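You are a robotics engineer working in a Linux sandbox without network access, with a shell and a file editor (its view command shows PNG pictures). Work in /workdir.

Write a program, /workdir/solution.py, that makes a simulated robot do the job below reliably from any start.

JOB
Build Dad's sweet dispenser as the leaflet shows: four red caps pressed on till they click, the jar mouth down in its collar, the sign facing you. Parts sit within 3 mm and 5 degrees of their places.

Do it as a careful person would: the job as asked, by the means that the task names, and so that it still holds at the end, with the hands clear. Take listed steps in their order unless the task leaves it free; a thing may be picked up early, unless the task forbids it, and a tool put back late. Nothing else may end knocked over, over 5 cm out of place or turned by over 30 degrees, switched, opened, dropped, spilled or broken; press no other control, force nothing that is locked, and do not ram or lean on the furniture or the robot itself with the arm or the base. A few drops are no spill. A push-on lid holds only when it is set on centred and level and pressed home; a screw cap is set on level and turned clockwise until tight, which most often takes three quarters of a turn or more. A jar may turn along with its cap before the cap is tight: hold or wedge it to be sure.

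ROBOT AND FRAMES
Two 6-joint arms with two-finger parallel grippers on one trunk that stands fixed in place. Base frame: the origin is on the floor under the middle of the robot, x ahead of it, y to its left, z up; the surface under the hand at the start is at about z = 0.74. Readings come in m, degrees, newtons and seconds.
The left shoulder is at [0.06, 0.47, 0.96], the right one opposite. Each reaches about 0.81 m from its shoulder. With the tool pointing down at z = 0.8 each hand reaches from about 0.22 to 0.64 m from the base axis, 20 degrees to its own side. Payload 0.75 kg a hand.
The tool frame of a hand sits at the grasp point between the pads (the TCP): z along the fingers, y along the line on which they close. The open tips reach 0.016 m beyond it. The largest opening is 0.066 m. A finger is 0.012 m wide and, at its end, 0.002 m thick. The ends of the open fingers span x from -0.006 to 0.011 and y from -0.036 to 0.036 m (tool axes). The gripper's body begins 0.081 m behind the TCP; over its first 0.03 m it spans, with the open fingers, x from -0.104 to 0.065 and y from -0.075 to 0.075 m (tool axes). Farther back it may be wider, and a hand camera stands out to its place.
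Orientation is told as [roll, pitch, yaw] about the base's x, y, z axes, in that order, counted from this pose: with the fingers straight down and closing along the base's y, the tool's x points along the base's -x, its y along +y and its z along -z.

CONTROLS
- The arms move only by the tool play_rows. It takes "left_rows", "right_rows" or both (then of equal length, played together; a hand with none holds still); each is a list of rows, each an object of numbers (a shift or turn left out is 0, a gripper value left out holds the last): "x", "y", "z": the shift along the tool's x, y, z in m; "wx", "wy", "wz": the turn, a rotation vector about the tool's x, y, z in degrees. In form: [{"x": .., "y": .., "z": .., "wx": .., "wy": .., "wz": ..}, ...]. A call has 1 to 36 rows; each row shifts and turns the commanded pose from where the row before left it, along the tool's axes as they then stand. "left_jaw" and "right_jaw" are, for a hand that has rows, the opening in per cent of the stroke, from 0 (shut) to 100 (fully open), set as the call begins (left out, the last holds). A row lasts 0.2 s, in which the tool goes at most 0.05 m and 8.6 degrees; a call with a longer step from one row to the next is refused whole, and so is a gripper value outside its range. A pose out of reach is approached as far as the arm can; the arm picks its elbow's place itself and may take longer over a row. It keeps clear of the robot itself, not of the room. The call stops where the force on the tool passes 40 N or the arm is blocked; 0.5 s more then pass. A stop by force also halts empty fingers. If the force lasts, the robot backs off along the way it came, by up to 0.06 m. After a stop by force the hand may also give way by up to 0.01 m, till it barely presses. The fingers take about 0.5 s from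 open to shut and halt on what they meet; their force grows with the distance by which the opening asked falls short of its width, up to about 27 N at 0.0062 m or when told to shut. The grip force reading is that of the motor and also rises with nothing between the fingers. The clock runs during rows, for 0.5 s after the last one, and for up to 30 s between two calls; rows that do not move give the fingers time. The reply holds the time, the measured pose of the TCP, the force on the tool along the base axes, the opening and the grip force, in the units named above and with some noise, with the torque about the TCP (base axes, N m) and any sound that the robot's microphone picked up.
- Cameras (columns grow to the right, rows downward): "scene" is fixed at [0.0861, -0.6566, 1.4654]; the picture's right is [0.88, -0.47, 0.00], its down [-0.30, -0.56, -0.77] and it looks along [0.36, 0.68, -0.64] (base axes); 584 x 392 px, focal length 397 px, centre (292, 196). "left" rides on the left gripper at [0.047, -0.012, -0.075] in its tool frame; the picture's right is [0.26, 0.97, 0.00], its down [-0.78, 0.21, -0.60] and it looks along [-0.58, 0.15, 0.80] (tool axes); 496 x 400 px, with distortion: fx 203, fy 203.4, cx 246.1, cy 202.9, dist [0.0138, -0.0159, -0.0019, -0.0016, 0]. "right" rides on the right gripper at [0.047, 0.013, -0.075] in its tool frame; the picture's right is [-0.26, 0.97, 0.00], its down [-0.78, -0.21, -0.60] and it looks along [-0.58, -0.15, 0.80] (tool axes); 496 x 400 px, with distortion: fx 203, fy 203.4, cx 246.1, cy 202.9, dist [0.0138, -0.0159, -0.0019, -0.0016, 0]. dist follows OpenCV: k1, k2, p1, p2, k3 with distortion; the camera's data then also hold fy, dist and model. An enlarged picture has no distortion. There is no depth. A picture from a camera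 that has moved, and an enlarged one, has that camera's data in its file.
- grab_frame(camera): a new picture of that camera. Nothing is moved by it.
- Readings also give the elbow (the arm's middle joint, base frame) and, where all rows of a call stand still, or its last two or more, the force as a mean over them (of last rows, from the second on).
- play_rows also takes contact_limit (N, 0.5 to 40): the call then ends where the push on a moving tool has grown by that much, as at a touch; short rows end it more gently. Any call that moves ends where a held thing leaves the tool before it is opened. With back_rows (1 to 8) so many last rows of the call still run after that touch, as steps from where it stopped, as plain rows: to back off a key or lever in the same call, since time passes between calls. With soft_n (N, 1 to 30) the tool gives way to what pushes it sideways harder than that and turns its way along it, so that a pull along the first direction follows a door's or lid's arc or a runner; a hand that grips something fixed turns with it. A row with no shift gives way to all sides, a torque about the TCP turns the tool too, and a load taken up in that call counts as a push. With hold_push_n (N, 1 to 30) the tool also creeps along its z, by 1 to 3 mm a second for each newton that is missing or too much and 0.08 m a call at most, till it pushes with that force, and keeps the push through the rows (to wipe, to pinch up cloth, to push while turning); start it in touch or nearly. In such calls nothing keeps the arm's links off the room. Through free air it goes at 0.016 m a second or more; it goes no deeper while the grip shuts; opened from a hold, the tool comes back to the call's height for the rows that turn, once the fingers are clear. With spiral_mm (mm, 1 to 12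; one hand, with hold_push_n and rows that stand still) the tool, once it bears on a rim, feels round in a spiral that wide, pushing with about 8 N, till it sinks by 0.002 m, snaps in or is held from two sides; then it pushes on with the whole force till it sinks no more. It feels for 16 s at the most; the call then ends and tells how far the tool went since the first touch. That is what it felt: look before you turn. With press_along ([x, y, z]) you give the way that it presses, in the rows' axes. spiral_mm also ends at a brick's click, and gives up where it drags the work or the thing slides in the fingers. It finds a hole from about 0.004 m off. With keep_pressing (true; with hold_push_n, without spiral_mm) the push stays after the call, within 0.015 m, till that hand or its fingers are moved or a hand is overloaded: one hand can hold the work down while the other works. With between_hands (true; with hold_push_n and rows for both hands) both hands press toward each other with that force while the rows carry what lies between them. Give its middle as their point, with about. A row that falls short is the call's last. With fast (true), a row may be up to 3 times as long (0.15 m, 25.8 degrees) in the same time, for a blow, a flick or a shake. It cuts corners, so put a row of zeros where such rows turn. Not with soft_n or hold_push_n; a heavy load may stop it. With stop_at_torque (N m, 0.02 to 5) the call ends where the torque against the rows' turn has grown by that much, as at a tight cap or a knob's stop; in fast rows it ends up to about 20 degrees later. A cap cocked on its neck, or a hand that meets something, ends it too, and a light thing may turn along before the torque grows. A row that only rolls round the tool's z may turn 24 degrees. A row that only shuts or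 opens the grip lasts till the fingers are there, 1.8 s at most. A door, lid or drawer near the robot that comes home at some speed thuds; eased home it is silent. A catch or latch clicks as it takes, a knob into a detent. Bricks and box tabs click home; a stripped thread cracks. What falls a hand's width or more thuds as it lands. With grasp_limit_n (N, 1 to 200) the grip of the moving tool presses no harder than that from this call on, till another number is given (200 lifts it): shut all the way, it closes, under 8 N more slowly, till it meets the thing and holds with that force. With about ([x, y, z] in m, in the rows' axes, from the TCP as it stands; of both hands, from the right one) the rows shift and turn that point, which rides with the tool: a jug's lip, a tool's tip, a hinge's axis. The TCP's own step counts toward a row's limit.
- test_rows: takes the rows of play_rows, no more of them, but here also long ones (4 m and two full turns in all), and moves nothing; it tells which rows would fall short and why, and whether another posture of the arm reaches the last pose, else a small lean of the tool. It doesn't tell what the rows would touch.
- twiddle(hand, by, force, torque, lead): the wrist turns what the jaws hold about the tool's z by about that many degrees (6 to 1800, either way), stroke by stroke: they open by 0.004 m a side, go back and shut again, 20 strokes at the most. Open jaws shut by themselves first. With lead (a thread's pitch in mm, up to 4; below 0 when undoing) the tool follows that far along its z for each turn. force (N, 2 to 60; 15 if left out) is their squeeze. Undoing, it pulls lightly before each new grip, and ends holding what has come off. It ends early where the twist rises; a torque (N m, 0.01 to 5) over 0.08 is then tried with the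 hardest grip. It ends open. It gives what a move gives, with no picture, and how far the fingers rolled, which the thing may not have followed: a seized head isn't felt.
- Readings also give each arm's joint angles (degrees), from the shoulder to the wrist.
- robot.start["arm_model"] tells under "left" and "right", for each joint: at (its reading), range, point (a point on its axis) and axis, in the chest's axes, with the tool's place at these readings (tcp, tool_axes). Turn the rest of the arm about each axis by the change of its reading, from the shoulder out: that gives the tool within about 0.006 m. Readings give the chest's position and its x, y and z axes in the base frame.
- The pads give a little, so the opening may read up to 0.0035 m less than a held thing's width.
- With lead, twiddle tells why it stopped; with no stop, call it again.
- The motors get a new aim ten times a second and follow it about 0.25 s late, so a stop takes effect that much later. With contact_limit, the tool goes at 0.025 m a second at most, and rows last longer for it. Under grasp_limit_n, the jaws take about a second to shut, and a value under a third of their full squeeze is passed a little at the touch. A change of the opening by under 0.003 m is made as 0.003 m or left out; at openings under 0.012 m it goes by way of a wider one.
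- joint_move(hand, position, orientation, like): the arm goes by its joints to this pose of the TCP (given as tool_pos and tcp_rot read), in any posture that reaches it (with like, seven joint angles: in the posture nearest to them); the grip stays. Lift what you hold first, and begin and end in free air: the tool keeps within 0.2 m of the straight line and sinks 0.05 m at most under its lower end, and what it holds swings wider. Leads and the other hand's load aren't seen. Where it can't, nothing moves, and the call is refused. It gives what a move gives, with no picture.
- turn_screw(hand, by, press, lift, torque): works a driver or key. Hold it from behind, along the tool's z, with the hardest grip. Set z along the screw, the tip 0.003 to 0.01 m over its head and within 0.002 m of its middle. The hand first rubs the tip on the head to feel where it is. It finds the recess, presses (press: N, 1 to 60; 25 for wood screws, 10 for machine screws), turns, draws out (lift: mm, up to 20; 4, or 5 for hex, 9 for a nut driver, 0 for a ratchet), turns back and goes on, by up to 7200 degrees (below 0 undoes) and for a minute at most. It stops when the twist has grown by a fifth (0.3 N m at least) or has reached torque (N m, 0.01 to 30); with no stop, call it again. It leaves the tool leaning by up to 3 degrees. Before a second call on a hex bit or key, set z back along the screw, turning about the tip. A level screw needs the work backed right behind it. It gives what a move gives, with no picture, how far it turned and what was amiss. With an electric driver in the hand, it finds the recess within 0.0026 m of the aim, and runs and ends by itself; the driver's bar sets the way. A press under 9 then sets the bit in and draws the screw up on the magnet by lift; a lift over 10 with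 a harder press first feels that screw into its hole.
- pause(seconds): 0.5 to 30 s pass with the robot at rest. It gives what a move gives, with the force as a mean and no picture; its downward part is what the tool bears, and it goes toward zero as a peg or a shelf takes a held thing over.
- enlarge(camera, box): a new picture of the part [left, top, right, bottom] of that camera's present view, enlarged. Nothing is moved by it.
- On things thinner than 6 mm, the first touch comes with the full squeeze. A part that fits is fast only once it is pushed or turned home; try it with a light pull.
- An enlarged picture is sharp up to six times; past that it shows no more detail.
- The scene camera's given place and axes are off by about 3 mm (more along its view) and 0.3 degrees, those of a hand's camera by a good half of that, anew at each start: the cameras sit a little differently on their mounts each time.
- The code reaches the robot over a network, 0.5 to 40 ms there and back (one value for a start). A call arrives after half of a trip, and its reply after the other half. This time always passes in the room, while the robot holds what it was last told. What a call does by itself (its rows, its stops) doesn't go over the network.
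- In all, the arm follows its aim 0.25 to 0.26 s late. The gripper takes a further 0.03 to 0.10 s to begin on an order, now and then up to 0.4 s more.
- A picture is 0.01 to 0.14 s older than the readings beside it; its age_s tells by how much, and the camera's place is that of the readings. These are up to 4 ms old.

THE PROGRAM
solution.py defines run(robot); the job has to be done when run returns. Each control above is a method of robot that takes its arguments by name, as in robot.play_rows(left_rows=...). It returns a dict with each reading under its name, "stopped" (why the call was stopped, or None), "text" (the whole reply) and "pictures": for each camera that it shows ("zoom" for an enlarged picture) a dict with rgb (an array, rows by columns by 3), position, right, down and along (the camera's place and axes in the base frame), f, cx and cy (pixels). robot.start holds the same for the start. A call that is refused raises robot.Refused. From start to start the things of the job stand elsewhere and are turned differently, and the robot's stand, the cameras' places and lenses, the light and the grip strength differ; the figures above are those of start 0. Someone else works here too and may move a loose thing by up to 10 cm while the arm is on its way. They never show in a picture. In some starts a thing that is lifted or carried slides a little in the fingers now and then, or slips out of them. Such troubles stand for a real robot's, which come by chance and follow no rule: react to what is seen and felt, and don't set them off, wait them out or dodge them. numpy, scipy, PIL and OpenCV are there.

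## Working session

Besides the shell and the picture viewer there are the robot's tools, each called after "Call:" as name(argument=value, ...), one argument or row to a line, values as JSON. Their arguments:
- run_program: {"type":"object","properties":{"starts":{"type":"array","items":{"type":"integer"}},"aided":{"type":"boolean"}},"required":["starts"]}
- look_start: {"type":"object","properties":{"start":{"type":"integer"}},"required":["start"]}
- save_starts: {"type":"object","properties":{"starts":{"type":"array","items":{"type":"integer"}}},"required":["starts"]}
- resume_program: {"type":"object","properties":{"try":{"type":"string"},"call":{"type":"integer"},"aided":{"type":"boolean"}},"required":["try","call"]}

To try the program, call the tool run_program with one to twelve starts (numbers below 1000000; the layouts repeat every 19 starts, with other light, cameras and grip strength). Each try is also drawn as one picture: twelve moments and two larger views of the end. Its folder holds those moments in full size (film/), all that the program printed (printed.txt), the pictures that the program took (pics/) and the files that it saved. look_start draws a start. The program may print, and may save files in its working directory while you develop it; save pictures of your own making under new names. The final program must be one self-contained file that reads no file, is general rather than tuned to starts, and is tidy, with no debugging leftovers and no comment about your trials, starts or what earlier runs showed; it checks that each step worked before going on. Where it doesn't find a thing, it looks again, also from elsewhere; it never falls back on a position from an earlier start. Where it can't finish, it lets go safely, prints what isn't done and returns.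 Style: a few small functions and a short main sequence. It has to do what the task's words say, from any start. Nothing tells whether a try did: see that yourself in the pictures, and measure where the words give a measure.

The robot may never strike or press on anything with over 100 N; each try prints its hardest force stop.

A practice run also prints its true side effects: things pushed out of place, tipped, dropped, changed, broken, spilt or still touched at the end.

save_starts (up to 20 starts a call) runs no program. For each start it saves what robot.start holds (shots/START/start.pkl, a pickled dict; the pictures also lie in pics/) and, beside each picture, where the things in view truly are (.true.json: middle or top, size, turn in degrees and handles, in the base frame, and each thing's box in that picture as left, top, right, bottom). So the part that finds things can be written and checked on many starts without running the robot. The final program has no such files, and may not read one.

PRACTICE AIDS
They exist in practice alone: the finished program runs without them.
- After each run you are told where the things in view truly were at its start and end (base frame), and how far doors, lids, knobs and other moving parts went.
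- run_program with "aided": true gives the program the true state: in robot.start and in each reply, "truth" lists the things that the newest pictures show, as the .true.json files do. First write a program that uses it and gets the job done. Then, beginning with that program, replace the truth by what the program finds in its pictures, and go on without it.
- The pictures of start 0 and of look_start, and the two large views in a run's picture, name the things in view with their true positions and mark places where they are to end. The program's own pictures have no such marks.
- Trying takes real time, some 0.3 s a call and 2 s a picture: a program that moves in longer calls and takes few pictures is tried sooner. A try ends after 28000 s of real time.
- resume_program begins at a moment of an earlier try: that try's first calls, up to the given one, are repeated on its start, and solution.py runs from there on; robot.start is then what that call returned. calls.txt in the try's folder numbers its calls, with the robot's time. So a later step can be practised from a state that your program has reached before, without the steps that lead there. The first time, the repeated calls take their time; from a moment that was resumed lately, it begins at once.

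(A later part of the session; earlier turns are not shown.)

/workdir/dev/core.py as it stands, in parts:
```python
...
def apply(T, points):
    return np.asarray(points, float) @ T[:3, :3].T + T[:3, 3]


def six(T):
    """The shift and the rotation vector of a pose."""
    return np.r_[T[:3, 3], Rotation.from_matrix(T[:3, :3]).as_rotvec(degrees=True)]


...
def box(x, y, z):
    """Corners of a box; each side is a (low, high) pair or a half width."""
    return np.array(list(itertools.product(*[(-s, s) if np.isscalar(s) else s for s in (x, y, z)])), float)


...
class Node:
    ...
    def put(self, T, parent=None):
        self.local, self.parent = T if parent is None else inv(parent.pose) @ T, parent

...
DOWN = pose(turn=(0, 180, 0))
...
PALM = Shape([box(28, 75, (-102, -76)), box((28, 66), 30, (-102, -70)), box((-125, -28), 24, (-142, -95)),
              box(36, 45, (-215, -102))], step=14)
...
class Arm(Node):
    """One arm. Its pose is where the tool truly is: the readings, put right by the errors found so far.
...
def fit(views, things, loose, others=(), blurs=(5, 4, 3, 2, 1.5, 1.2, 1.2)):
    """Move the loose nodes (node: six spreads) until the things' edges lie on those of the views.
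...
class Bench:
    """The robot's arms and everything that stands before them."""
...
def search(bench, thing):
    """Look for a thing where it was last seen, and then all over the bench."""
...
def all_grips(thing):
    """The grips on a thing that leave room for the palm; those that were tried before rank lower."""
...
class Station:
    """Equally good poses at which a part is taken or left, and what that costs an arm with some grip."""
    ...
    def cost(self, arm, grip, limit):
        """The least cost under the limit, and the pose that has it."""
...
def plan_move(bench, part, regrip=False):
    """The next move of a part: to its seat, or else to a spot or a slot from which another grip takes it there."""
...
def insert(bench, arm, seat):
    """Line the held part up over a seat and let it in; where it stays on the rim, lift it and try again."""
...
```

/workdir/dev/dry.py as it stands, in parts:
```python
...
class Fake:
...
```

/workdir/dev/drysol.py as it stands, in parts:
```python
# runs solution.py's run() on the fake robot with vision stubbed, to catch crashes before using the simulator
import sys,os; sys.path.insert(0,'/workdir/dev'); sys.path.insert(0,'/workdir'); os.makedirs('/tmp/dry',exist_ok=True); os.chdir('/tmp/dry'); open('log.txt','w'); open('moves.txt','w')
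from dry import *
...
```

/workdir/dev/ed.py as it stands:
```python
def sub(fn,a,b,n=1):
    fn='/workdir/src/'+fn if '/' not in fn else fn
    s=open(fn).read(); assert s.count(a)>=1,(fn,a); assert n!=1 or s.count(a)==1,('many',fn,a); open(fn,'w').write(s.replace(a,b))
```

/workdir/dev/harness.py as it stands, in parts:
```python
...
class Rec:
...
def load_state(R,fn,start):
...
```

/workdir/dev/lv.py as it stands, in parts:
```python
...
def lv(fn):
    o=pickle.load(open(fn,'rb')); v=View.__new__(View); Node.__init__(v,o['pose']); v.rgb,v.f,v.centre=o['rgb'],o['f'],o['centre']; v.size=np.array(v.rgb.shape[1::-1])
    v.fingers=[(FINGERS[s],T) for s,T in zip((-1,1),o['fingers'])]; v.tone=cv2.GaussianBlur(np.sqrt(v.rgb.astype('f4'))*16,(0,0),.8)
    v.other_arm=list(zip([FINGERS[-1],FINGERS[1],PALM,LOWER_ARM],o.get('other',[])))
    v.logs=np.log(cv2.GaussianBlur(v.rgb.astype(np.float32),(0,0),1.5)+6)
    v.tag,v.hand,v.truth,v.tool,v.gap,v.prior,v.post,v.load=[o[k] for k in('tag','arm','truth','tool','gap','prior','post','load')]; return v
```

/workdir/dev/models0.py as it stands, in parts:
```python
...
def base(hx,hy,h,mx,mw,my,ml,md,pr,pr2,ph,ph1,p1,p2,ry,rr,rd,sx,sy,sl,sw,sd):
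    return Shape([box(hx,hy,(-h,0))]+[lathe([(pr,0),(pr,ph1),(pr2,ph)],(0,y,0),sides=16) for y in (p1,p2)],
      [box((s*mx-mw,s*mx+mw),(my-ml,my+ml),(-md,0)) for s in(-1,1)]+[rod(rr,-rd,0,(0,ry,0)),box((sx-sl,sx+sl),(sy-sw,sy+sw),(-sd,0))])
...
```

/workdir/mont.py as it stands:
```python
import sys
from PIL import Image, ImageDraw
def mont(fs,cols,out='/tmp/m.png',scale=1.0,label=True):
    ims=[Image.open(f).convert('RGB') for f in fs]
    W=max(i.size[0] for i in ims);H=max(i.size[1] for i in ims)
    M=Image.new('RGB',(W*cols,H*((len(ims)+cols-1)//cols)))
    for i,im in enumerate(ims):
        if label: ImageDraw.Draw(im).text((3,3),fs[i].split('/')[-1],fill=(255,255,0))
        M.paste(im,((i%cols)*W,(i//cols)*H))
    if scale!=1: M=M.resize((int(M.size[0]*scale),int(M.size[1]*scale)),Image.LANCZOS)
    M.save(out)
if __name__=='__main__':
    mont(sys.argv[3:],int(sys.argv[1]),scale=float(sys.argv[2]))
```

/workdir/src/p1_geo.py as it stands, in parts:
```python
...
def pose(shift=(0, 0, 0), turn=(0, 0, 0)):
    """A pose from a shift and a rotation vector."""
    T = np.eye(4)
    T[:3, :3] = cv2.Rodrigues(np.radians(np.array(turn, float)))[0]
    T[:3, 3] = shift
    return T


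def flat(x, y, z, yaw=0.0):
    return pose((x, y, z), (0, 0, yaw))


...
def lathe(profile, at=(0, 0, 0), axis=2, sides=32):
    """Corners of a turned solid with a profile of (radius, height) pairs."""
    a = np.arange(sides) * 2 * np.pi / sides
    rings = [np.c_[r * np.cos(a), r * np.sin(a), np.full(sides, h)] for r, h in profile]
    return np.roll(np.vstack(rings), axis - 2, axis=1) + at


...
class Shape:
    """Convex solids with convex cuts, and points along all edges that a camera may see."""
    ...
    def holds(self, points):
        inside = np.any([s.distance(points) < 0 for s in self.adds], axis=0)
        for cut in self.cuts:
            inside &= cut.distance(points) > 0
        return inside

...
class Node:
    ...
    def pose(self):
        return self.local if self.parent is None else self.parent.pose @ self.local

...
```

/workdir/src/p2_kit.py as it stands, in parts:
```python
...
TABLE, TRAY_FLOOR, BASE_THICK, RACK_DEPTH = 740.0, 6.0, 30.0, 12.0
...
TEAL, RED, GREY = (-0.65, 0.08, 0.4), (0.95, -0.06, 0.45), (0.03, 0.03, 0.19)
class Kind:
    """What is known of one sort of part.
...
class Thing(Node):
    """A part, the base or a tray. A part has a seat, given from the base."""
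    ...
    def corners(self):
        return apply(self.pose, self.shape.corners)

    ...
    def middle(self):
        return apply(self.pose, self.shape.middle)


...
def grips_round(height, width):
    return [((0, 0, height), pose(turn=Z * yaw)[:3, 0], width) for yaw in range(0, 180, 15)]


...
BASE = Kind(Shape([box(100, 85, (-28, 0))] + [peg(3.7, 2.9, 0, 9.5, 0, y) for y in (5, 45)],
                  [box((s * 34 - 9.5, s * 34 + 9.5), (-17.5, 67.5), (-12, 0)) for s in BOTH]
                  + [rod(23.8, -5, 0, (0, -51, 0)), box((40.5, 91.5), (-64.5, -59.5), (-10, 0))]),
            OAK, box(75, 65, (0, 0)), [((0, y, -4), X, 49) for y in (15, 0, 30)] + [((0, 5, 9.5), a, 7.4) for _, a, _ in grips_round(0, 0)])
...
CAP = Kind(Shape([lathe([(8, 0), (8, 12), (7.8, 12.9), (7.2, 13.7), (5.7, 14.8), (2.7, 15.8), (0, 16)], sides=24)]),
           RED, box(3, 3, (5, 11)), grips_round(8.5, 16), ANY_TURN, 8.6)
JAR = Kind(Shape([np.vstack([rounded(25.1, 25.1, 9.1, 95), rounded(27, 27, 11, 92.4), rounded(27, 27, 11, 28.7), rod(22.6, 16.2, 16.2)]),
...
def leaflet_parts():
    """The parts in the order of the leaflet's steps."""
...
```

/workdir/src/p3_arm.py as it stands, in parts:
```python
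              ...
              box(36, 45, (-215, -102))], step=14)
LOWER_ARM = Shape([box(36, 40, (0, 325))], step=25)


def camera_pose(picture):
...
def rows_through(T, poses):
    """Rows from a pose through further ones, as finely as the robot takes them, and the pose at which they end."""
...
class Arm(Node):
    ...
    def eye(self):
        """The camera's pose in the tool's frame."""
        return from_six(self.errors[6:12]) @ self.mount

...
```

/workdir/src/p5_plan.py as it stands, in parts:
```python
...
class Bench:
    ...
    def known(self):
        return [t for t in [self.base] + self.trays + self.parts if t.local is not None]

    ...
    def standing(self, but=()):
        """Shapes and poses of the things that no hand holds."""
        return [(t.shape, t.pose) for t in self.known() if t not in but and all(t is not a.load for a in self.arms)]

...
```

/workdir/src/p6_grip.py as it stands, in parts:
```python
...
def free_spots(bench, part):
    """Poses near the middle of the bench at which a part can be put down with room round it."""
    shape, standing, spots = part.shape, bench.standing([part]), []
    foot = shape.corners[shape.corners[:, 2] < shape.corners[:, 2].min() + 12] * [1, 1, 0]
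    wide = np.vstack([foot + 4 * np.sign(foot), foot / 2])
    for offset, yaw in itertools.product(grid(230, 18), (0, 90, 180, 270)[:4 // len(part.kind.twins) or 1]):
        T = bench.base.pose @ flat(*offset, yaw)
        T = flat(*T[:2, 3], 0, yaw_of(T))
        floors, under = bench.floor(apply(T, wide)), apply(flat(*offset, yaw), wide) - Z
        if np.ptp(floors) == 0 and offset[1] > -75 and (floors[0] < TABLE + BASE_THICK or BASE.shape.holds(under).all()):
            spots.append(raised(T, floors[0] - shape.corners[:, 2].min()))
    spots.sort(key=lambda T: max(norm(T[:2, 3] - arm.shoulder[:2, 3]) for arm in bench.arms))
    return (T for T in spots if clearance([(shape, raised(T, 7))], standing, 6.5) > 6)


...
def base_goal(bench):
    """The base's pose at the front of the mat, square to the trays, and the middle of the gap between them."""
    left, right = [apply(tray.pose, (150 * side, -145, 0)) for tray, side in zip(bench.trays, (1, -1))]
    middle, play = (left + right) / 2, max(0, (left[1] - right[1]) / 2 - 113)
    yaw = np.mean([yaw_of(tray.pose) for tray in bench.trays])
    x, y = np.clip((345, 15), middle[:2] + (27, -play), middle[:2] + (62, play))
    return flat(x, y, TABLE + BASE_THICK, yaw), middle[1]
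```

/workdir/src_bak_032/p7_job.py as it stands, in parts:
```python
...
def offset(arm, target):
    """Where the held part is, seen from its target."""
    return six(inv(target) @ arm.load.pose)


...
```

View /tmp/m1.png

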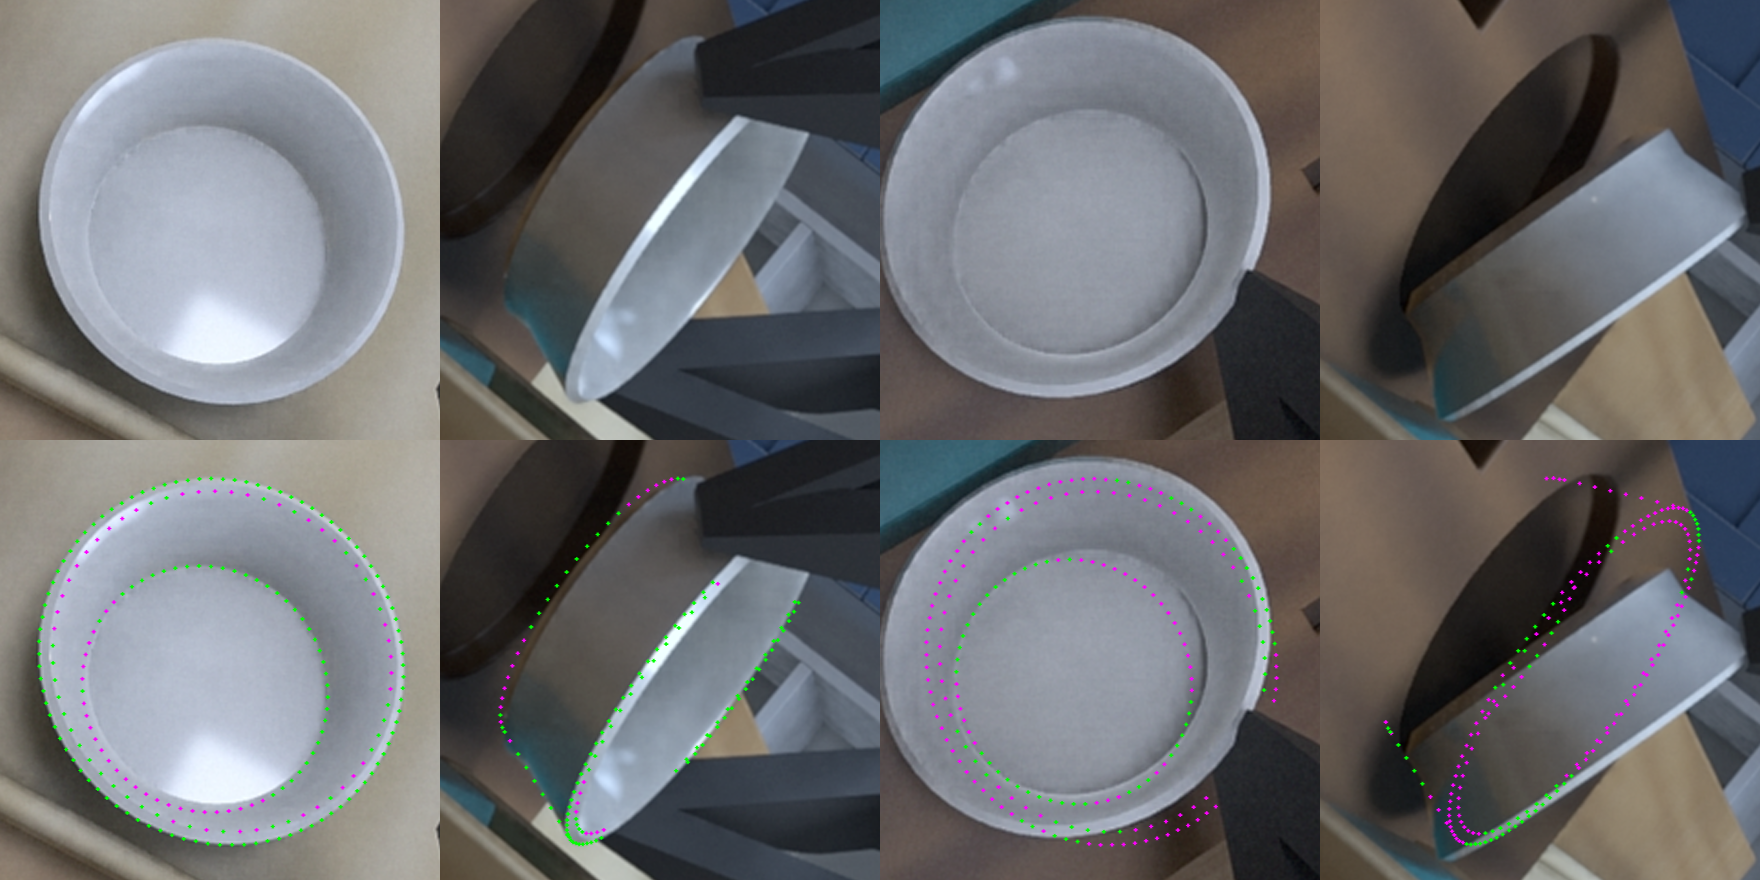

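View /tmp/m.png

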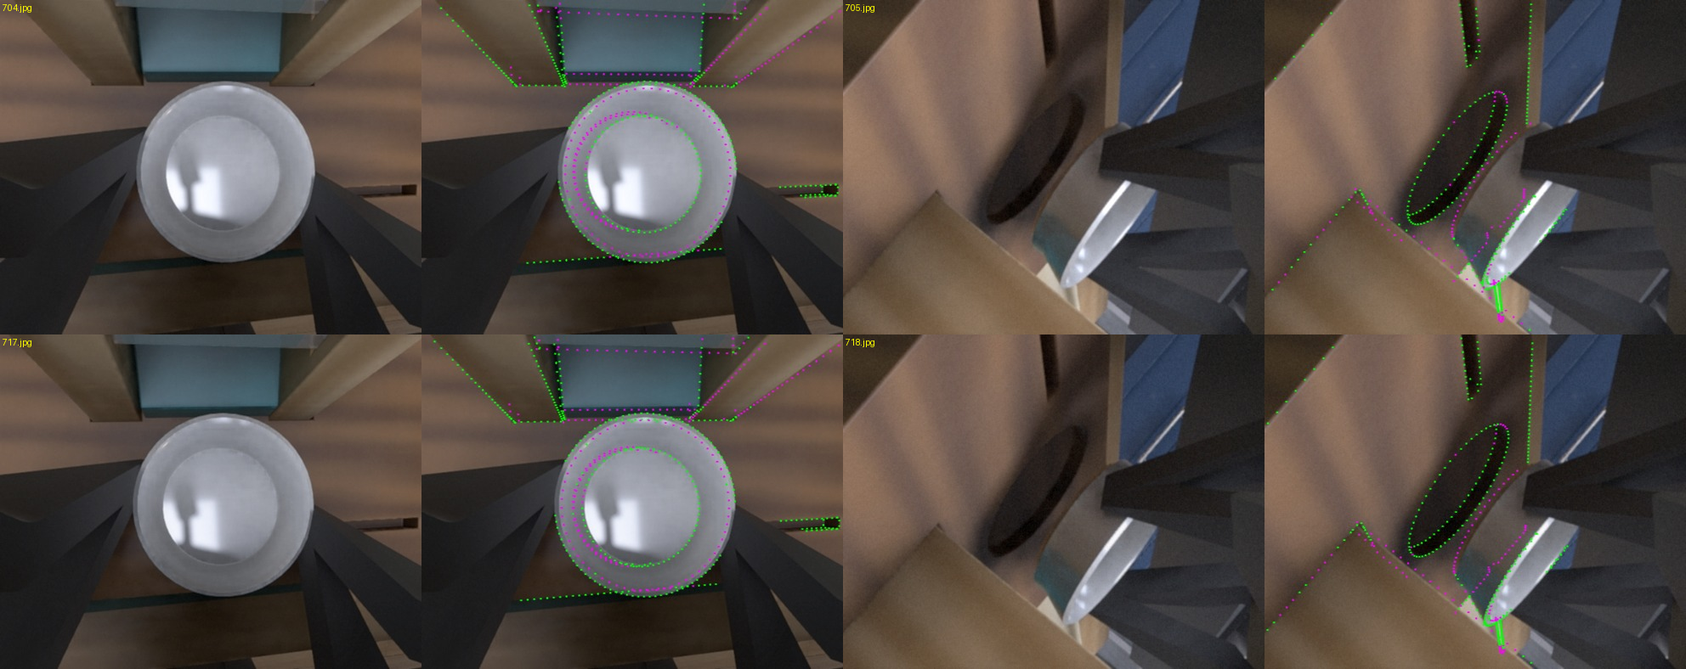

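```bash
cd /workdir && cat > solution.py <<'E'
import sys; sys.path.insert(0,'/workdir/dev')
from harness import *
def run(robot):
    b=Bench(robot); a=b.arms[0]; f=open('probe.txt','w')
    for z in (790,900,1000,1100):
      for y in (0,120):
        for lean,yaw in ((0,0),(30,0),(0,180),(0,90)):
            T0=flat(400,y,z)@pose(turn=Y*-lean)@pose(turn=Z*yaw)@DOWN
            ps=[pose((-8*k,0,0))@T0 for k in range(36)]
            rows,_=rows_through(a.told,ps)
            try: r=robot.test_rows(left_rows=rows); t=r['text']
            except robot.Refused as e: t='REF '+str(e)
            print(z,y,lean,yaw,'toolx',T0[:3,0].round(1),'|',t.replace('\n',' / ')[:600],file=f)
E
awk '{n=substr($1,2)+0} n>=697 && n<=712' runs/039_start61/moves.txt | sed -E 's/ dq.*lag/ lag/; s/droop.*gap/gap/' | cut -c1-150
```

```text
#697 l rows 7 want [  1.8  -5.6 -24.9] miss [-0.9  1.2  4.5] lag [ 0.1  0.9  0.4  0.1 -1.2 -0.7] h ++++-- gap 52.2 F [-1.1 -0.9  3. ] 
#700 l rows 4 want [ 0.5  0.9 -0.1] miss [ 0.4 -0.  -0.5] lag [ 0.   1.5  0.1  0.7 -1.6 -1.1] h ++++-- gap 52.2 F [-0.3  1.1  4.3] 
#701 l rows 4 want [ 0.6 -1.9  0.6] miss [-0.8  2.1 -0.7] lag [ 0.   2.2  0.1  1.4 -2.2 -1.7] h ++++-- gap 52.2 F [-0.8  1.   5. ] 
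#702 l rows 4 want [ 1.2 -4.4  1.5] miss [-1.2  4.4 -1.5] lag [ 0.   2.9  0.1  2.2 -2.9 -2.5] h ++++-- gap 52.2 F [-1.   0.2  4.5] 
#703 l rows 26 want [ 1.9 -7.1  2.4] miss [-1.7  4.8 -3.3] lag [-0.1  3.5  0.2  3.2 -2.8 -3.2] h ++++-- gap 51.8 F [-0.1 -3.   3.8] 
#706 l rows 4 want [ 4.2 -6.7  3.4] miss [-5.2 10.6  8.4] lag [-0.2  1.7  0.3  2.8 -3.6 -2.6] h ++++-- gap 51.8 F [ 0.1  0.3 -6.3] 
#707 l rows 4 want [ 0. -0.  4.] miss [-0.2 -2.1 20. ] lag [-0.1  1.3  0.9  2.4 -3.9 -2.3] h 0---++ gap 51.8 F [ 1.8 -1.6 -5.4] 
#708 l rows 7 want [  2.4   0.3 -38.7] miss [-2.2  1.2 18.7] lag [ 0.1  3.4  0.5  3.  -3.2 -3. ] h ++++-- gap 51.8 F [-0.4 -2.3  2.9] 
#711 l rows 4 want [  2.2  -0.2 -18.8] miss [-0.8  2.  13.2] lag [-0.   3.3  0.3  3.4 -3.5 -3.2] h ++++-- gap 51.8 F [-1.3  4.8  2.3] 
#712 l rows 4 want [ 3.5 -9.8  4. ] miss [-3.6  7.4 -8.6] lag [-0.   3.4  0.3  3.6 -3.2 -3.6] h ++++-- gap 51.8 F [-0.6  1.7  3.3] 
```

Call:
resume_program(
  try="039_start61",
  call=1,
)

```text
start 61: the program crashed; ended at 4 s after 0 calls; force stops 0; side effects: none; picture: runs/040_start61/film.png
truly, at the start (base frame, m): oak dispenser base middle [0.437, -0.026, 0.759], turned -87.0 degrees; sweet chute middle [0.445, 0.175, 0.765], turned -90.0 degrees; grooved side board middle [0.445, 0.29, 0.816], turned -90.0 degrees; grooved side board middle [0.445, 0.36, 0.816], turned -90.0 degrees; dosing drum middle [0.299, 0.207, 0.773], turned -90.0 degrees; dispenser panel middle [0.481, -0.32, 0.78], turned -91.0 degrees; acrylic pane middle [0.478, -0.412, 0.78], turned -91.0 degrees; collared top plate middle [0.334, -0.226, 0.759], turned 161.0 degrees; upturned glass jar middle [0.292, -0.331, 0.793], turned 111.0 degrees; sweet dish middle [0.3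, 0.355, 0.755], turned -90.0 degrees; chalkboard sign middle [0.483, -0.228, 0.773], turned -91.0 degrees; dowel cap middle [0.414, -0.211, 0.754], turned -91.0 degrees; dowel cap middle [0.383, -0.38, 0.754], turned 8.0 degrees; dowel cap middle [0.412, -0.271, 0.754], turned -91.0 degrees; dowel cap middle [0.393, -0.325, 0.754], turned -37.0 degrees; woodwork tray middle [0.375, 0.26, 0.759], turned -90.0 degrees
truly, at the end (base frame, m): oak dispenser base middle [0.437, -0.026, 0.759], turned -87.0 degrees; sweet chute middle [0.445, 0.175, 0.765], turned -90.0 degrees; grooved side board middle [0.445, 0.29, 0.816], turned -90.0 degrees; grooved side board middle [0.445, 0.36, 0.816], turned -90.0 degrees; dosing drum middle [0.299, 0.207, 0.773], turned -90.0 degrees; dispenser panel middle [0.481, -0.32, 0.78], turned -91.0 degrees; acrylic pane middle [0.478, -0.412, 0.78], turned -91.0 degrees; collared top plate middle [0.334, -0.226, 0.759], turned 161.0 degrees; upturned glass jar middle [0.292, -0.331, 0.793], turned 111.0 degrees; sweet dish middle [0.3, 0.355, 0.755], turned -90.0 degrees; chalkboard sign middle [0.483, -0.228, 0.773], turned -91.0 degrees; dowel cap middle [0.414, -0.211, 0.754], turned -91.0 degrees; dowel cap middle [0.383, -0.38, 0.754], turned 8.0 degrees; dowel cap middle [0.412, -0.271, 0.754], turned -91.0 degrees; dowel cap middle [0.393, -0.325, 0.754], turned -37.0 degrees; fittings tray middle [0.376, -0.318, 0.751], turned -91.0 degrees
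Traceback (most recent call last):
  File "solution.py", line 4, in run
    b=Bench(robot); a=b.arms[0]; f=open('probe.txt','w')
  File "/workdir/dev/core.py", line 803, in __init__
    self.arms = [Arm(robot, "left"), Arm(robot, "right")]
                 ~~~^^^^^^^^^^^^^^^
  File "/workdir/dev/core.py", line 457, in __init__
    self.lens = robot.start["pictures"][name]
                ~~~~~~~~~~~~~~~~~~~~~~~^^^^^^
KeyError: 'left'
```

```bash
cd /workdir && sed -i "s#b=Bench(robot); a=b.arms\[0\];#R=Rec(robot); R.start=pickle.load(open('/workdir/shots/4/start.pkl','rb')); b=Bench(R); a=b.arms[0]; a.read(robot.start);#" solution.py && cat solution.py | head -5
```

```text
import sys; sys.path.insert(0,'/workdir/dev')
from harness import *
def run(robot):
    R=Rec(robot); R.start=pickle.load(open('/workdir/shots/4/start.pkl','rb')); b=Bench(R); a=b.arms[0]; a.read(robot.start); f=open('probe.txt','w')
    for z in (790,900,1000,1100):
```

Call:
resume_program(
  try="039_start61",
  call=1,
)

```text
start 61: the program ran to its end; ended at 4 s after 32 calls; force stops 0; side effects: none; picture: runs/041_start61/film.png
truly, at the start (base frame, m): oak dispenser base middle [0.437, -0.026, 0.759], turned -87.0 degrees; sweet chute middle [0.445, 0.175, 0.765], turned -90.0 degrees; grooved side board middle [0.445, 0.29, 0.816], turned -90.0 degrees; grooved side board middle [0.445, 0.36, 0.816], turned -90.0 degrees; dosing drum middle [0.299, 0.207, 0.773], turned -90.0 degrees; dispenser panel middle [0.481, -0.32, 0.78], turned -91.0 degrees; acrylic pane middle [0.478, -0.412, 0.78], turned -91.0 degrees; collared top plate middle [0.334, -0.226, 0.759], turned 161.0 degrees; upturned glass jar middle [0.292, -0.331, 0.793], turned 111.0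 degrees; sweet dish middle [0.3, 0.355, 0.755], turned -90.0 degrees; chalkboard sign middle [0.483, -0.228, 0.773], turned -91.0 degrees; dowel cap middle [0.414, -0.211, 0.754], turned -91.0 degrees; dowel cap middle [0.383, -0.38, 0.754], turned 8.0 degrees; dowel cap middle [0.412, -0.271, 0.754], turned -91.0 degrees; dowel cap middle [0.393, -0.325, 0.754], turned -37.0 degrees; woodwork tray middle [0.375, 0.26, 0.759], turned -90.0 degrees
truly, at the end (base frame, m): oak dispenser base middle [0.437, -0.026, 0.759], turned -87.0 degrees; sweet chute middle [0.445, 0.175, 0.765], turned -90.0 degrees; grooved side board middle [0.445, 0.29, 0.816], turned -90.0 degrees; grooved side board middle [0.445, 0.36, 0.816], turned -90.0 degrees; dosing drum middle [0.299, 0.207, 0.773], turned -90.0 degrees; dispenser panel middle [0.481, -0.32, 0.78], turned -91.0 degrees; acrylic pane middle [0.478, -0.412, 0.78], turned -91.0 degrees; collared top plate middle [0.334, -0.226, 0.759], turned 161.0 degrees; upturned glass jar middle [0.292, -0.331, 0.793], turned 111.0 degrees; sweet dish middle [0.3, 0.355, 0.755], turned -90.0 degrees; chalkboard sign middle [0.483, -0.228, 0.773], turned -91.0 degrees; dowel cap middle [0.414, -0.211, 0.754], turned -91.0 degrees; dowel cap middle [0.383, -0.38, 0.754], turned 8.0 degrees; dowel cap middle [0.412, -0.271, 0.754], turned -91.0 degrees; dowel cap middle [0.393, -0.325, 0.754], turned -37.0 degrees; fittings tray middle [0.376, -0.318, 0.751], turned -91.0 degrees
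```

```bash
cd /workdir && head -c 1500 runs/041_start61/probe.txt
```

```text
790 0 0 0 toolx [-1.  0. -0.] | left hand would fall short: row 27, 28, 29, 30, 31, 32, 33, 34, 35, 36 (row 27: the arm would meet the robot's body; short by 0.009 m and 0.0 degrees; no clear posture reaches the last pose from here)
790 0 30 0 toolx [-0.9  0.  -0.5] | left hand would fall short: row 18, 19, 20, 21, 22, 23, 24, 25, 26, 27, 28, 29, 30, 31, 32, 33, 34, 35, 36 (row 18: the arm would meet the robot's body; short by 0.008 m and 0.0 degrees; no clear posture reaches the last pose from here)
790 0 0 180 toolx [ 1. -0. -0.] | left hand would fall short: row 1, 2, 3, 4, 5, 6, 7, 8, 9, 10, 11, 12, 13, 14, 15, 16, 17, 18, 19, 20, 21, 22, 23, 24, 25, 26, 27, 28, 29, 30, 31, 32, 33, 34, 35, 36 (row 1: joint 6 at its end (1 is at the shoulder); short by 0.165 m and 53.0 degrees; no clear posture reaches the last pose from here)
790 0 0 90 toolx [-0. -1. -0.] | left hand would fall short: row 23, 24, 25, 26, 27, 28, 29, 30, 31, 32, 33, 34, 35, 36 (row 23: the arm would meet the robot's body; short by 0.01 m and 0.0 degrees; no clear posture reaches the last pose from here)
790 120 0 0 toolx [-1.  0. -0.] | left hand would fall short: row 27, 28, 29, 30, 31, 32, 33, 34, 35, 36 (row 27: the arm would meet the robot's body; short by 0.008 m and 0.0 degrees; no clear posture reaches the last pose from here)
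790 120 30 0 toolx [-0.9  0.  -0.5] | left hand would fall short: row 18, 19, 20, 21, 22, 23, 24, 25, 26, 27, 28, 29, 30, 31, 32, 33, 34, 35, 36 (row 18: the arm would meet t
```

```bash
cd /workdir && python3 - <<'E'
import sys,re; sys.path.insert(0,'dev')
from core import *
a=Arm.__new__(Arm)
for l in open('runs/041_start61/probe.txt'):
    z,y,lean,yaw=map(float,l.split()[:4]); m=re.search(r'\(row (\d+): ([^;]*);',l)
    if not m: print(z,y,lean,yaw,'free'); continue
    k=int(m.group(1))-2; T=pose((-8*k,0,0))@flat(400,y,z)@pose(turn=Y*-lean)@pose(turn=Z*yaw)@DOWN
    P=apply(T,PALM.corners); i=P[:,0].argmin(); w=apply(T,(0,0,-200))
    if 'body' in m.group(2): print(z,y,lean,yaw,'x',400-8*k,'palm',P[i].round(),'wrist',w.round())
E
```

```text
790.0 0.0 0.0 0.0 x 200 palm [134. -30. 892.] wrist [200.   0. 990.]
790.0 0.0 30.0 0.0 x 272 palm [133. -45. 958.] wrist [172.   0. 963.]
790.0 0.0 0.0 90.0 x 232 palm [157.  28. 892.] wrist [232.  -0. 990.]
790.0 120.0 0.0 0.0 x 200 palm [134.  90. 892.] wrist [200. 120. 990.]
790.0 120.0 30.0 0.0 x 272 palm [133.  75. 958.] wrist [172. 120. 963.]
790.0 120.0 0.0 90.0 x 232 palm [157. 148. 892.] wrist [232. 120. 990.]
900.0 0.0 0.0 0.0 free
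900.0 0.0 30.0 0.0 free
900.0 0.0 0.0 90.0 free
900.0 120.0 0.0 0.0 free
900.0 120.0 30.0 0.0 free
900.0 120.0 0.0 90.0 free
1000.0 0.0 30.0 0.0 free
1000.0 120.0 0.0 0.0 free
1000.0 120.0 30.0 0.0 free
1000.0 120.0 0.0 90.0 free
1100.0 120.0 0.0 0.0 free
1100.0 120.0 30.0 0.0 free
1100.0 120.0 0.0 90.0 free
```

```bash
cd /workdir && cat dev/lv.py; python3 - <<'E'
import sys; sys.path.insert(0,'dev')
from ed import sub
sub('p3_arm.py','''LOWER_ARM = Shape([box(36, 40, (0, 325))], step=25)
''','''LOWER_ARM = Shape([box(36, 40, (0, 325))], step=25)
TRUNK = Shape([box((0, 145), 400, (700, 995))], step=25)
''')
sub('p5_plan.py','''        """Shapes and poses of the things that no hand holds."""
        return [(t.shape, t.pose) for t in self.known() if t not in but and all(t is not a.load for a in self.arms)]''',
'''        """Shapes and poses of the robot's trunk and of the things that no hand holds."""
        things = [t for t in self.known() if t not in but and all(t is not a.load for a in self.arms)]
        return [(t.shape, t.pose) for t in things] + [(TRUNK, np.eye(4))]''')
sub('p6_grip.py','''    x, y = np.clip((345, 15), middle[:2] + (27, -play), middle[:2] + (62, play))
    return flat(x, y, TABLE + BASE_THICK, yaw), middle[1]''','''    y = np.clip(15, middle[1] - play, middle[1] + play)
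    return flat(max(350, middle[0] + 30), y, TABLE + BASE_THICK, yaw), middle[1]''')
sub('p6_grip.py','''    wide = np.vstack([foot + 4 * np.sign(foot), foot / 2])
''','''    wide, front = np.vstack([foot + 4 * np.sign(foot), foot / 2]), max(t.corners[:, 0].min() for t in bench.trays)
''')
sub('p6_grip.py','''        if np.ptp(floors) == 0 and offset[1] > -75 and (floors[0] < TABLE + BASE_THICK or BASE.shape.holds(under).all()):''',
'''        firm = BASE.shape.holds(under).all() if floors[0] == TABLE + BASE_THICK else apply(T, wide)[:, 0].min() > front
        if firm and np.ptp(floors) == 0:''')
sub('p2_kit.py','grips_round(8.5, 16)','grips_round(10.5, 16)')
E
python3 build.py
cat > dev/fitdish.py <<'E'
from lv import *
from scipy.optimize import minimize
vs=[]
for run,lo,hi in (('039_start62',781,815),('039_start61',683,720),('038_start48',699,797)):
    for f in sorted(glob.glob('/workdir/runs/%s/v/*.pkl'%run)):
        n=int(f.split('/')[-1][:-4])
        if lo<n<hi: vs.append(lv(f))
vs=vs[::2]+vs[1:12:4]
def score(p,show=False):
    ro,rt,h,ri,rb,fl,k=p
    kind=Kind(Shape([lathe([(ro,0),(rt,h)])],[lathe([(rb,fl),(ri,h)])]),GREY,box(12,12,(5,12)))
    out=[]
    for v in vs:
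        t=Thing('dish',kind); t.put(v.post['dish']); os_=[]
        for q in leaflet_parts()+[Thing('base',BASE)]:
            if q.name in v.post and q.name!='dish': q.put(v.post[q.name]); os_.append(q)
        out.append(fit([v],[t],{t:(1.5,1.5,1.5,1,1,1)},os_+[t],(2,1.5,1.2)))
    if show: print(np.round(out,2))
    return np.mean(out)
p=np.array([21,27,17.5,25.1,20.2,3,0.]); best=score(p,True); print(len(vs),best)
for step in (0.8,0.4,0.2):
  for rep in range(2):
    for i in (0,2,3,4,5):
        for s in (step,-step):
            q=p.copy(); q[i]+=s; sc=score(q)
            if sc>best: p,best=q,sc; break
  print(step,p,best,flush=True)
score(p,True)
E
cd dev && time python3 fitdish.py
```

```text
import pickle,sys,glob; sys.path.insert(0,'/workdir/dev')
from harness import *
from truthy import true_things
from rect2 import rectify
from rect import paste
def lv(fn):
    o=pickle.load(open(fn,'rb')); v=View.__new__(View); Node.__init__(v,o['pose']); v.rgb,v.f,v.centre=o['rgb'],o['f'],o['centre']; v.size=np.array(v.rgb.shape[1::-1])
    v.fingers=[(FINGERS[s],T) for s,T in zip((-1,1),o['fingers'])]; v.tone=cv2.GaussianBlur(np.sqrt(v.rgb.astype('f4'))*16,(0,0),.8)
    v.other_arm=list(zip([FINGERS[-1],FINGERS[1],PALM,LOWER_ARM],o.get('other',[])))
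    v.logs=np.log(cv2.GaussianBlur(v.rgb.astype(np.float32),(0,0),1.5)+6)
    v.tag,v.hand,v.truth,v.tool,v.gap,v.prior,v.post,v.load=[o[k] for k in('tag','arm','truth','tool','gap','prior','post','load')]; return v
1756 lines
[0.71 0.9  0.86 0.73 0.81 0.65 0.67 0.68 0.67 0.68 0.76 0.71 0.6  0.83 0.9  0.77 0.82 0.9  0.8  0.82 0.91 0.69 0.7  0.75]
24 0.7628833273126475
0.8 [21.  27.  16.7 26.7 20.2  1.4  0. ] 0.9069461203680325
0.4 [20.6 27.  17.1 26.7 20.2  1.   0. ] 0.9119441698035806
0.2 [20.8 27.  16.9 26.7 20.   1.4  0. ] 0.9175929567772917
[0.89 0.96 0.97 0.87 0.88 0.97 0.98 0.98 0.98 0.97 0.97 0.87 0.82 0.9  0.94 0.82 0.83 0.94 0.79 0.82 0.94 0.95 0.99 0.99]
real	0m8.938s
user	0m8.980s
sys	0m0.278s
```

```bash
cd /workdir && cat > dev/st.py <<'E'
import sys; sys.path.insert(0,'/workdir/dev')
from harness import *
from dry import Fake
def st(run,tag):
    s=int(run.split('start')[1]); R=Rec(Fake(s%19)); R.start={}; return load_state(R,f'/workdir/runs/{run}/state_{tag}.pkl',s)
E
cat > /tmp/t.py <<'E'
import sys; sys.path.insert(0,'/workdir/dev')
from st import *
b=st('039_start71','top_plate')
print(six(b.base.pose))
for cap in b.parts[7:11]:
    seats=b.seats(cap); places=Station(b,cap,[s.handover for s in seats],28.6,8,85); gs=all_grips(cap)
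    for arm in b.arms:
        r=sorted([(places.cost(arm,g,np.inf)[0]+g.rank,np.degrees(np.arcsin(-g.tool[2,0])).round()) for g in gs[:22]])
        print(cap.name,six(cap.pose)[:3],arm.name,np.round(r[:4],1).tolist())
    t0=time.time()
    try: m=plan_move(b,cap); print(m.arm.name,m.cost,m.seat,time.time()-t0)
    except Stuck as e: print(e)
    cap.put(seats[0].pose,b.base)
E
python3 /tmp/t.py
```

```text
[304.5  -4.9 769.7   0.   -0.3 -90.3]
cap 1 [ 382.1 -393.3  745.8] left [[0.7, 20.0], [0.7, 20.0], [0.9, -20.0], [0.9, -20.0]]
cap 1 [ 382.1 -393.3  745.8] right [[2.3, 20.0], [2.3, 20.0], [5.7, 10.0], [5.7, 10.0]]
right 4.693018355423211 <core.Seat object at 0x7f45efa566d0> 0.3706059455871582
cap 2 [ 378.2 -330.5  745.9] left [[0.2, 10.0], [0.2, 10.0], [0.5, 20.0], [0.5, 20.0]]
cap 2 [ 378.2 -330.5  745.9] right [[3.5, 20.0], [3.5, 20.0], [3.6, -20.0], [3.6, -20.0]]
right 5.193101027036856 <core.Seat object at 0x7f45efa57f50> 0.7980186939239502
cap 3 [ 416.8 -273.8  745.9] left [[2.7, 20.0], [2.7, 20.0], [6.9, 10.0], [6.9, 10.0]]
cap 3 [ 416.8 -273.8  745.9] right [[0.6, 20.0], [0.6, 20.0], [0.7, -20.0], [0.7, -20.0]]
right 1.7014354228729702 <core.Seat object at 0x7f45efa56970> 0.9498696327209473
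cap 4 [ 417.1 -213.3  745.9] left [[4.1, 20.0], [4.1, 20.0], [4.2, -20.0], [4.2, -20.0]]
cap 4 [ 417.1 -213.3  745.9] right [[0.1, 10.0], [0.1, 10.0], [0.4, 20.0], [0.4, 20.0]]
right 0.5619577737369845 <core.Seat object at 0x7f45efa57230> 0.6225683689117432
```

```bash
cd /workdir && python3 - <<'E'
import re,glob,numpy as np
V=lambda l,k=0:np.array([float(x) for x in re.findall(r'\[(.*?)\]',l)[k].split()])
R={}
for f in glob.glob('runs/039*/log.txt')+['runs/038_start48/log.txt']:
    st=None
    for l in open(f):
        m=re.search(r'plan (.*) (left|right) (True|False)',l)
        if m and 'drag' not in l: name=m.group(1).split()[-1 if 'cap' not in l else 0]; st={}; 
        elif st is None: continue
        elif ' look ' in l: st['look']=V(l)
        elif ' grasp ' in l: st['g']=V(l)
        elif ' gap ' in l: st['gap']=V(l)
        elif ' watch 2' in l and 'look' in st and 'g' in st:
            R.setdefault(name,[]).append((st['look'][2],st['g'][2],*V(l)[:3])); st=None
A=[]
for k,v in R.items():
    v=np.array(v); v=v[np.abs(v[:,4])<5]; A.append(v); print('%-7s n%2d'%(k,len(v)),'look z, grasp z, hold xyz: mean',v.mean(0).round(1),'sd',v.std(0).round(1))
A=np.vstack(A); print(np.polyfit(A[:,0],A[:,4],1), np.corrcoef(A[:,0],A[:,4])[0,1])
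E
```

```text
chute   n 5 look z, grasp z, hold xyz: mean [ 0.8 -0.1  0.2  0.2 -0.2] sd [0.4 0.4 0.2 0.6 0.3]
board   n11 look z, grasp z, hold xyz: mean [ 0.1  0.5  0.4  0.1 -0.6] sd [0.6 0.7 1.  0.6 0.5]
drum    n 6 look z, grasp z, hold xyz: mean [ 0.4  0.4  0.1  0.4 -0.7] sd [0.3 0.7 1.  0.6 0.5]
panel   n 7 look z, grasp z, hold xyz: mean [-1.4  0.1  0.5  0.3 -2. ] sd [0.7 0.8 0.5 0.6 1. ]
plate   n 7 look z, grasp z, hold xyz: mean [1.4 0.  0.3 0.1 0. ] sd [0.2 0.4 0.5 0.6 0.4]
cap     n18 look z, grasp z, hold xyz: mean [-0.6 -0.6  0.5  0.4 -1.6] sd [0.8 1.  0.9 0.8 1. ]
jar     n 3 look z, grasp z, hold xyz: mean [-1.1 -0.5  0.4  0.6 -1.9] sd [0.3 0.4 0.3 0.4 0.4]
dish    n 3 look z, grasp z, hold xyz: mean [ 0.5 -0.1 -0.1 -0.6 -0.4] sd [0.3 0.2 0.3 0.4 0.2]
sign    n 1 look z, grasp z, hold xyz: mean [-1.1  1.4 -0.3  0.5  0. ] sd [0. 0. 0. 0. 0.]
[ 0.62266161 -0.94815782] 0.6188324262068197
```

```bash
cd /workdir && awk '{n=substr($1,2)+0} n>=168 && n<=176' runs/039_start71/moves.txt | sed -E 's/ dq.*gap/ gap/' | cut -c1-150; grep -E "^#(17[0-9]|18[0-7]) " runs/039_start71/log.txt | cut -c1-200; grep -nE "^(16[89]|17[0-3])" runs/039_start71/calls.txt | cut -c1-250; python3 mont.py 2 0.7 $(for n in $(ls runs/039_start71/v | awk -F. '$2=="jpg" && $1>=164 && $1<=187'); do echo runs/039_start71/v/$n; done)
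```

```text
#168 l rows 4 want [-2.8  1.5 -7.8] miss [-0.4 -0.   0. ] gap 34.0 F [ 2.  -0.6  3.5] 
#169 l rows 3 want [ 0.1 -0.1 -0. ] miss [-0.4  0.4 -0.8] gap 17.3 F [ 4.9 -1.4  4.2] {'left_jaw': 0.0}
#170 l rows 9 want [ 0. -0. 35.] miss [ 1.1 -0.8 -0.8] gap 17.3 F [ 1.5 -0.4 -6.7] 
#171 l rows 34 want [-140.1 -346.1   41.9] miss [0. 0. 0.] gap 0.0 F [ 0.5 -1.9  0.3] 
#172 l rows 3 want [0. 0. 0.] miss [0.9 0.1 0.1] gap 0.0 F [ 2.6 -6.  -0.9] 
#173 l rows 3 want [0. 0. 0.] miss [0. 0. 0.] gap 9.9 F [ 0.6 -1.5  0.1] {'left_jaw': 15.151515151515152}
#174 l rows 9 want [ 0. -0. 32.] miss [1.  0.3 1.7] gap 9.9 F [ 1.1 -2.4 -4.4] 
#175 l rows 29 want [-53.6 486.1 178.8] miss [-3.2  3.3 -2.6] gap 9.9 F [ 4.2 -1.6  3.3] 
#176 l rows 3 want [0. 0. 0.] miss [ 0.5 -0.1  0. ] gap 66.0 F [-1.2  0.1 -0.7] {'left_jaw': 100.0}
#171 STUCK the left arm was stopped: stopped in row 34 (left hand): the held thing left the tool; the commanded pose is now the measured one
#185   find right side board 0.00 False [0.]
#185   find right side board 0.95 [331.1 -56.3 770.2  -0.1  -0.1  96.1] [0.  9.5 8.9 6.6]
#185 plan right side board right True 0.6 [  0.   -1.   83.4 122.  122.  -10.7]
#187   look right side board 8.9 [ 0.1 -0.4 -0.1 -0.  -0.   0.2]
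168:168 346.3 s play_rows
169:169 347.7 s play_rows
170:170 350.0 s play_rows
171:171 358.0 s play_rows
172:172 359.2 s play_rows
173:173 360.9 s play_rows
```

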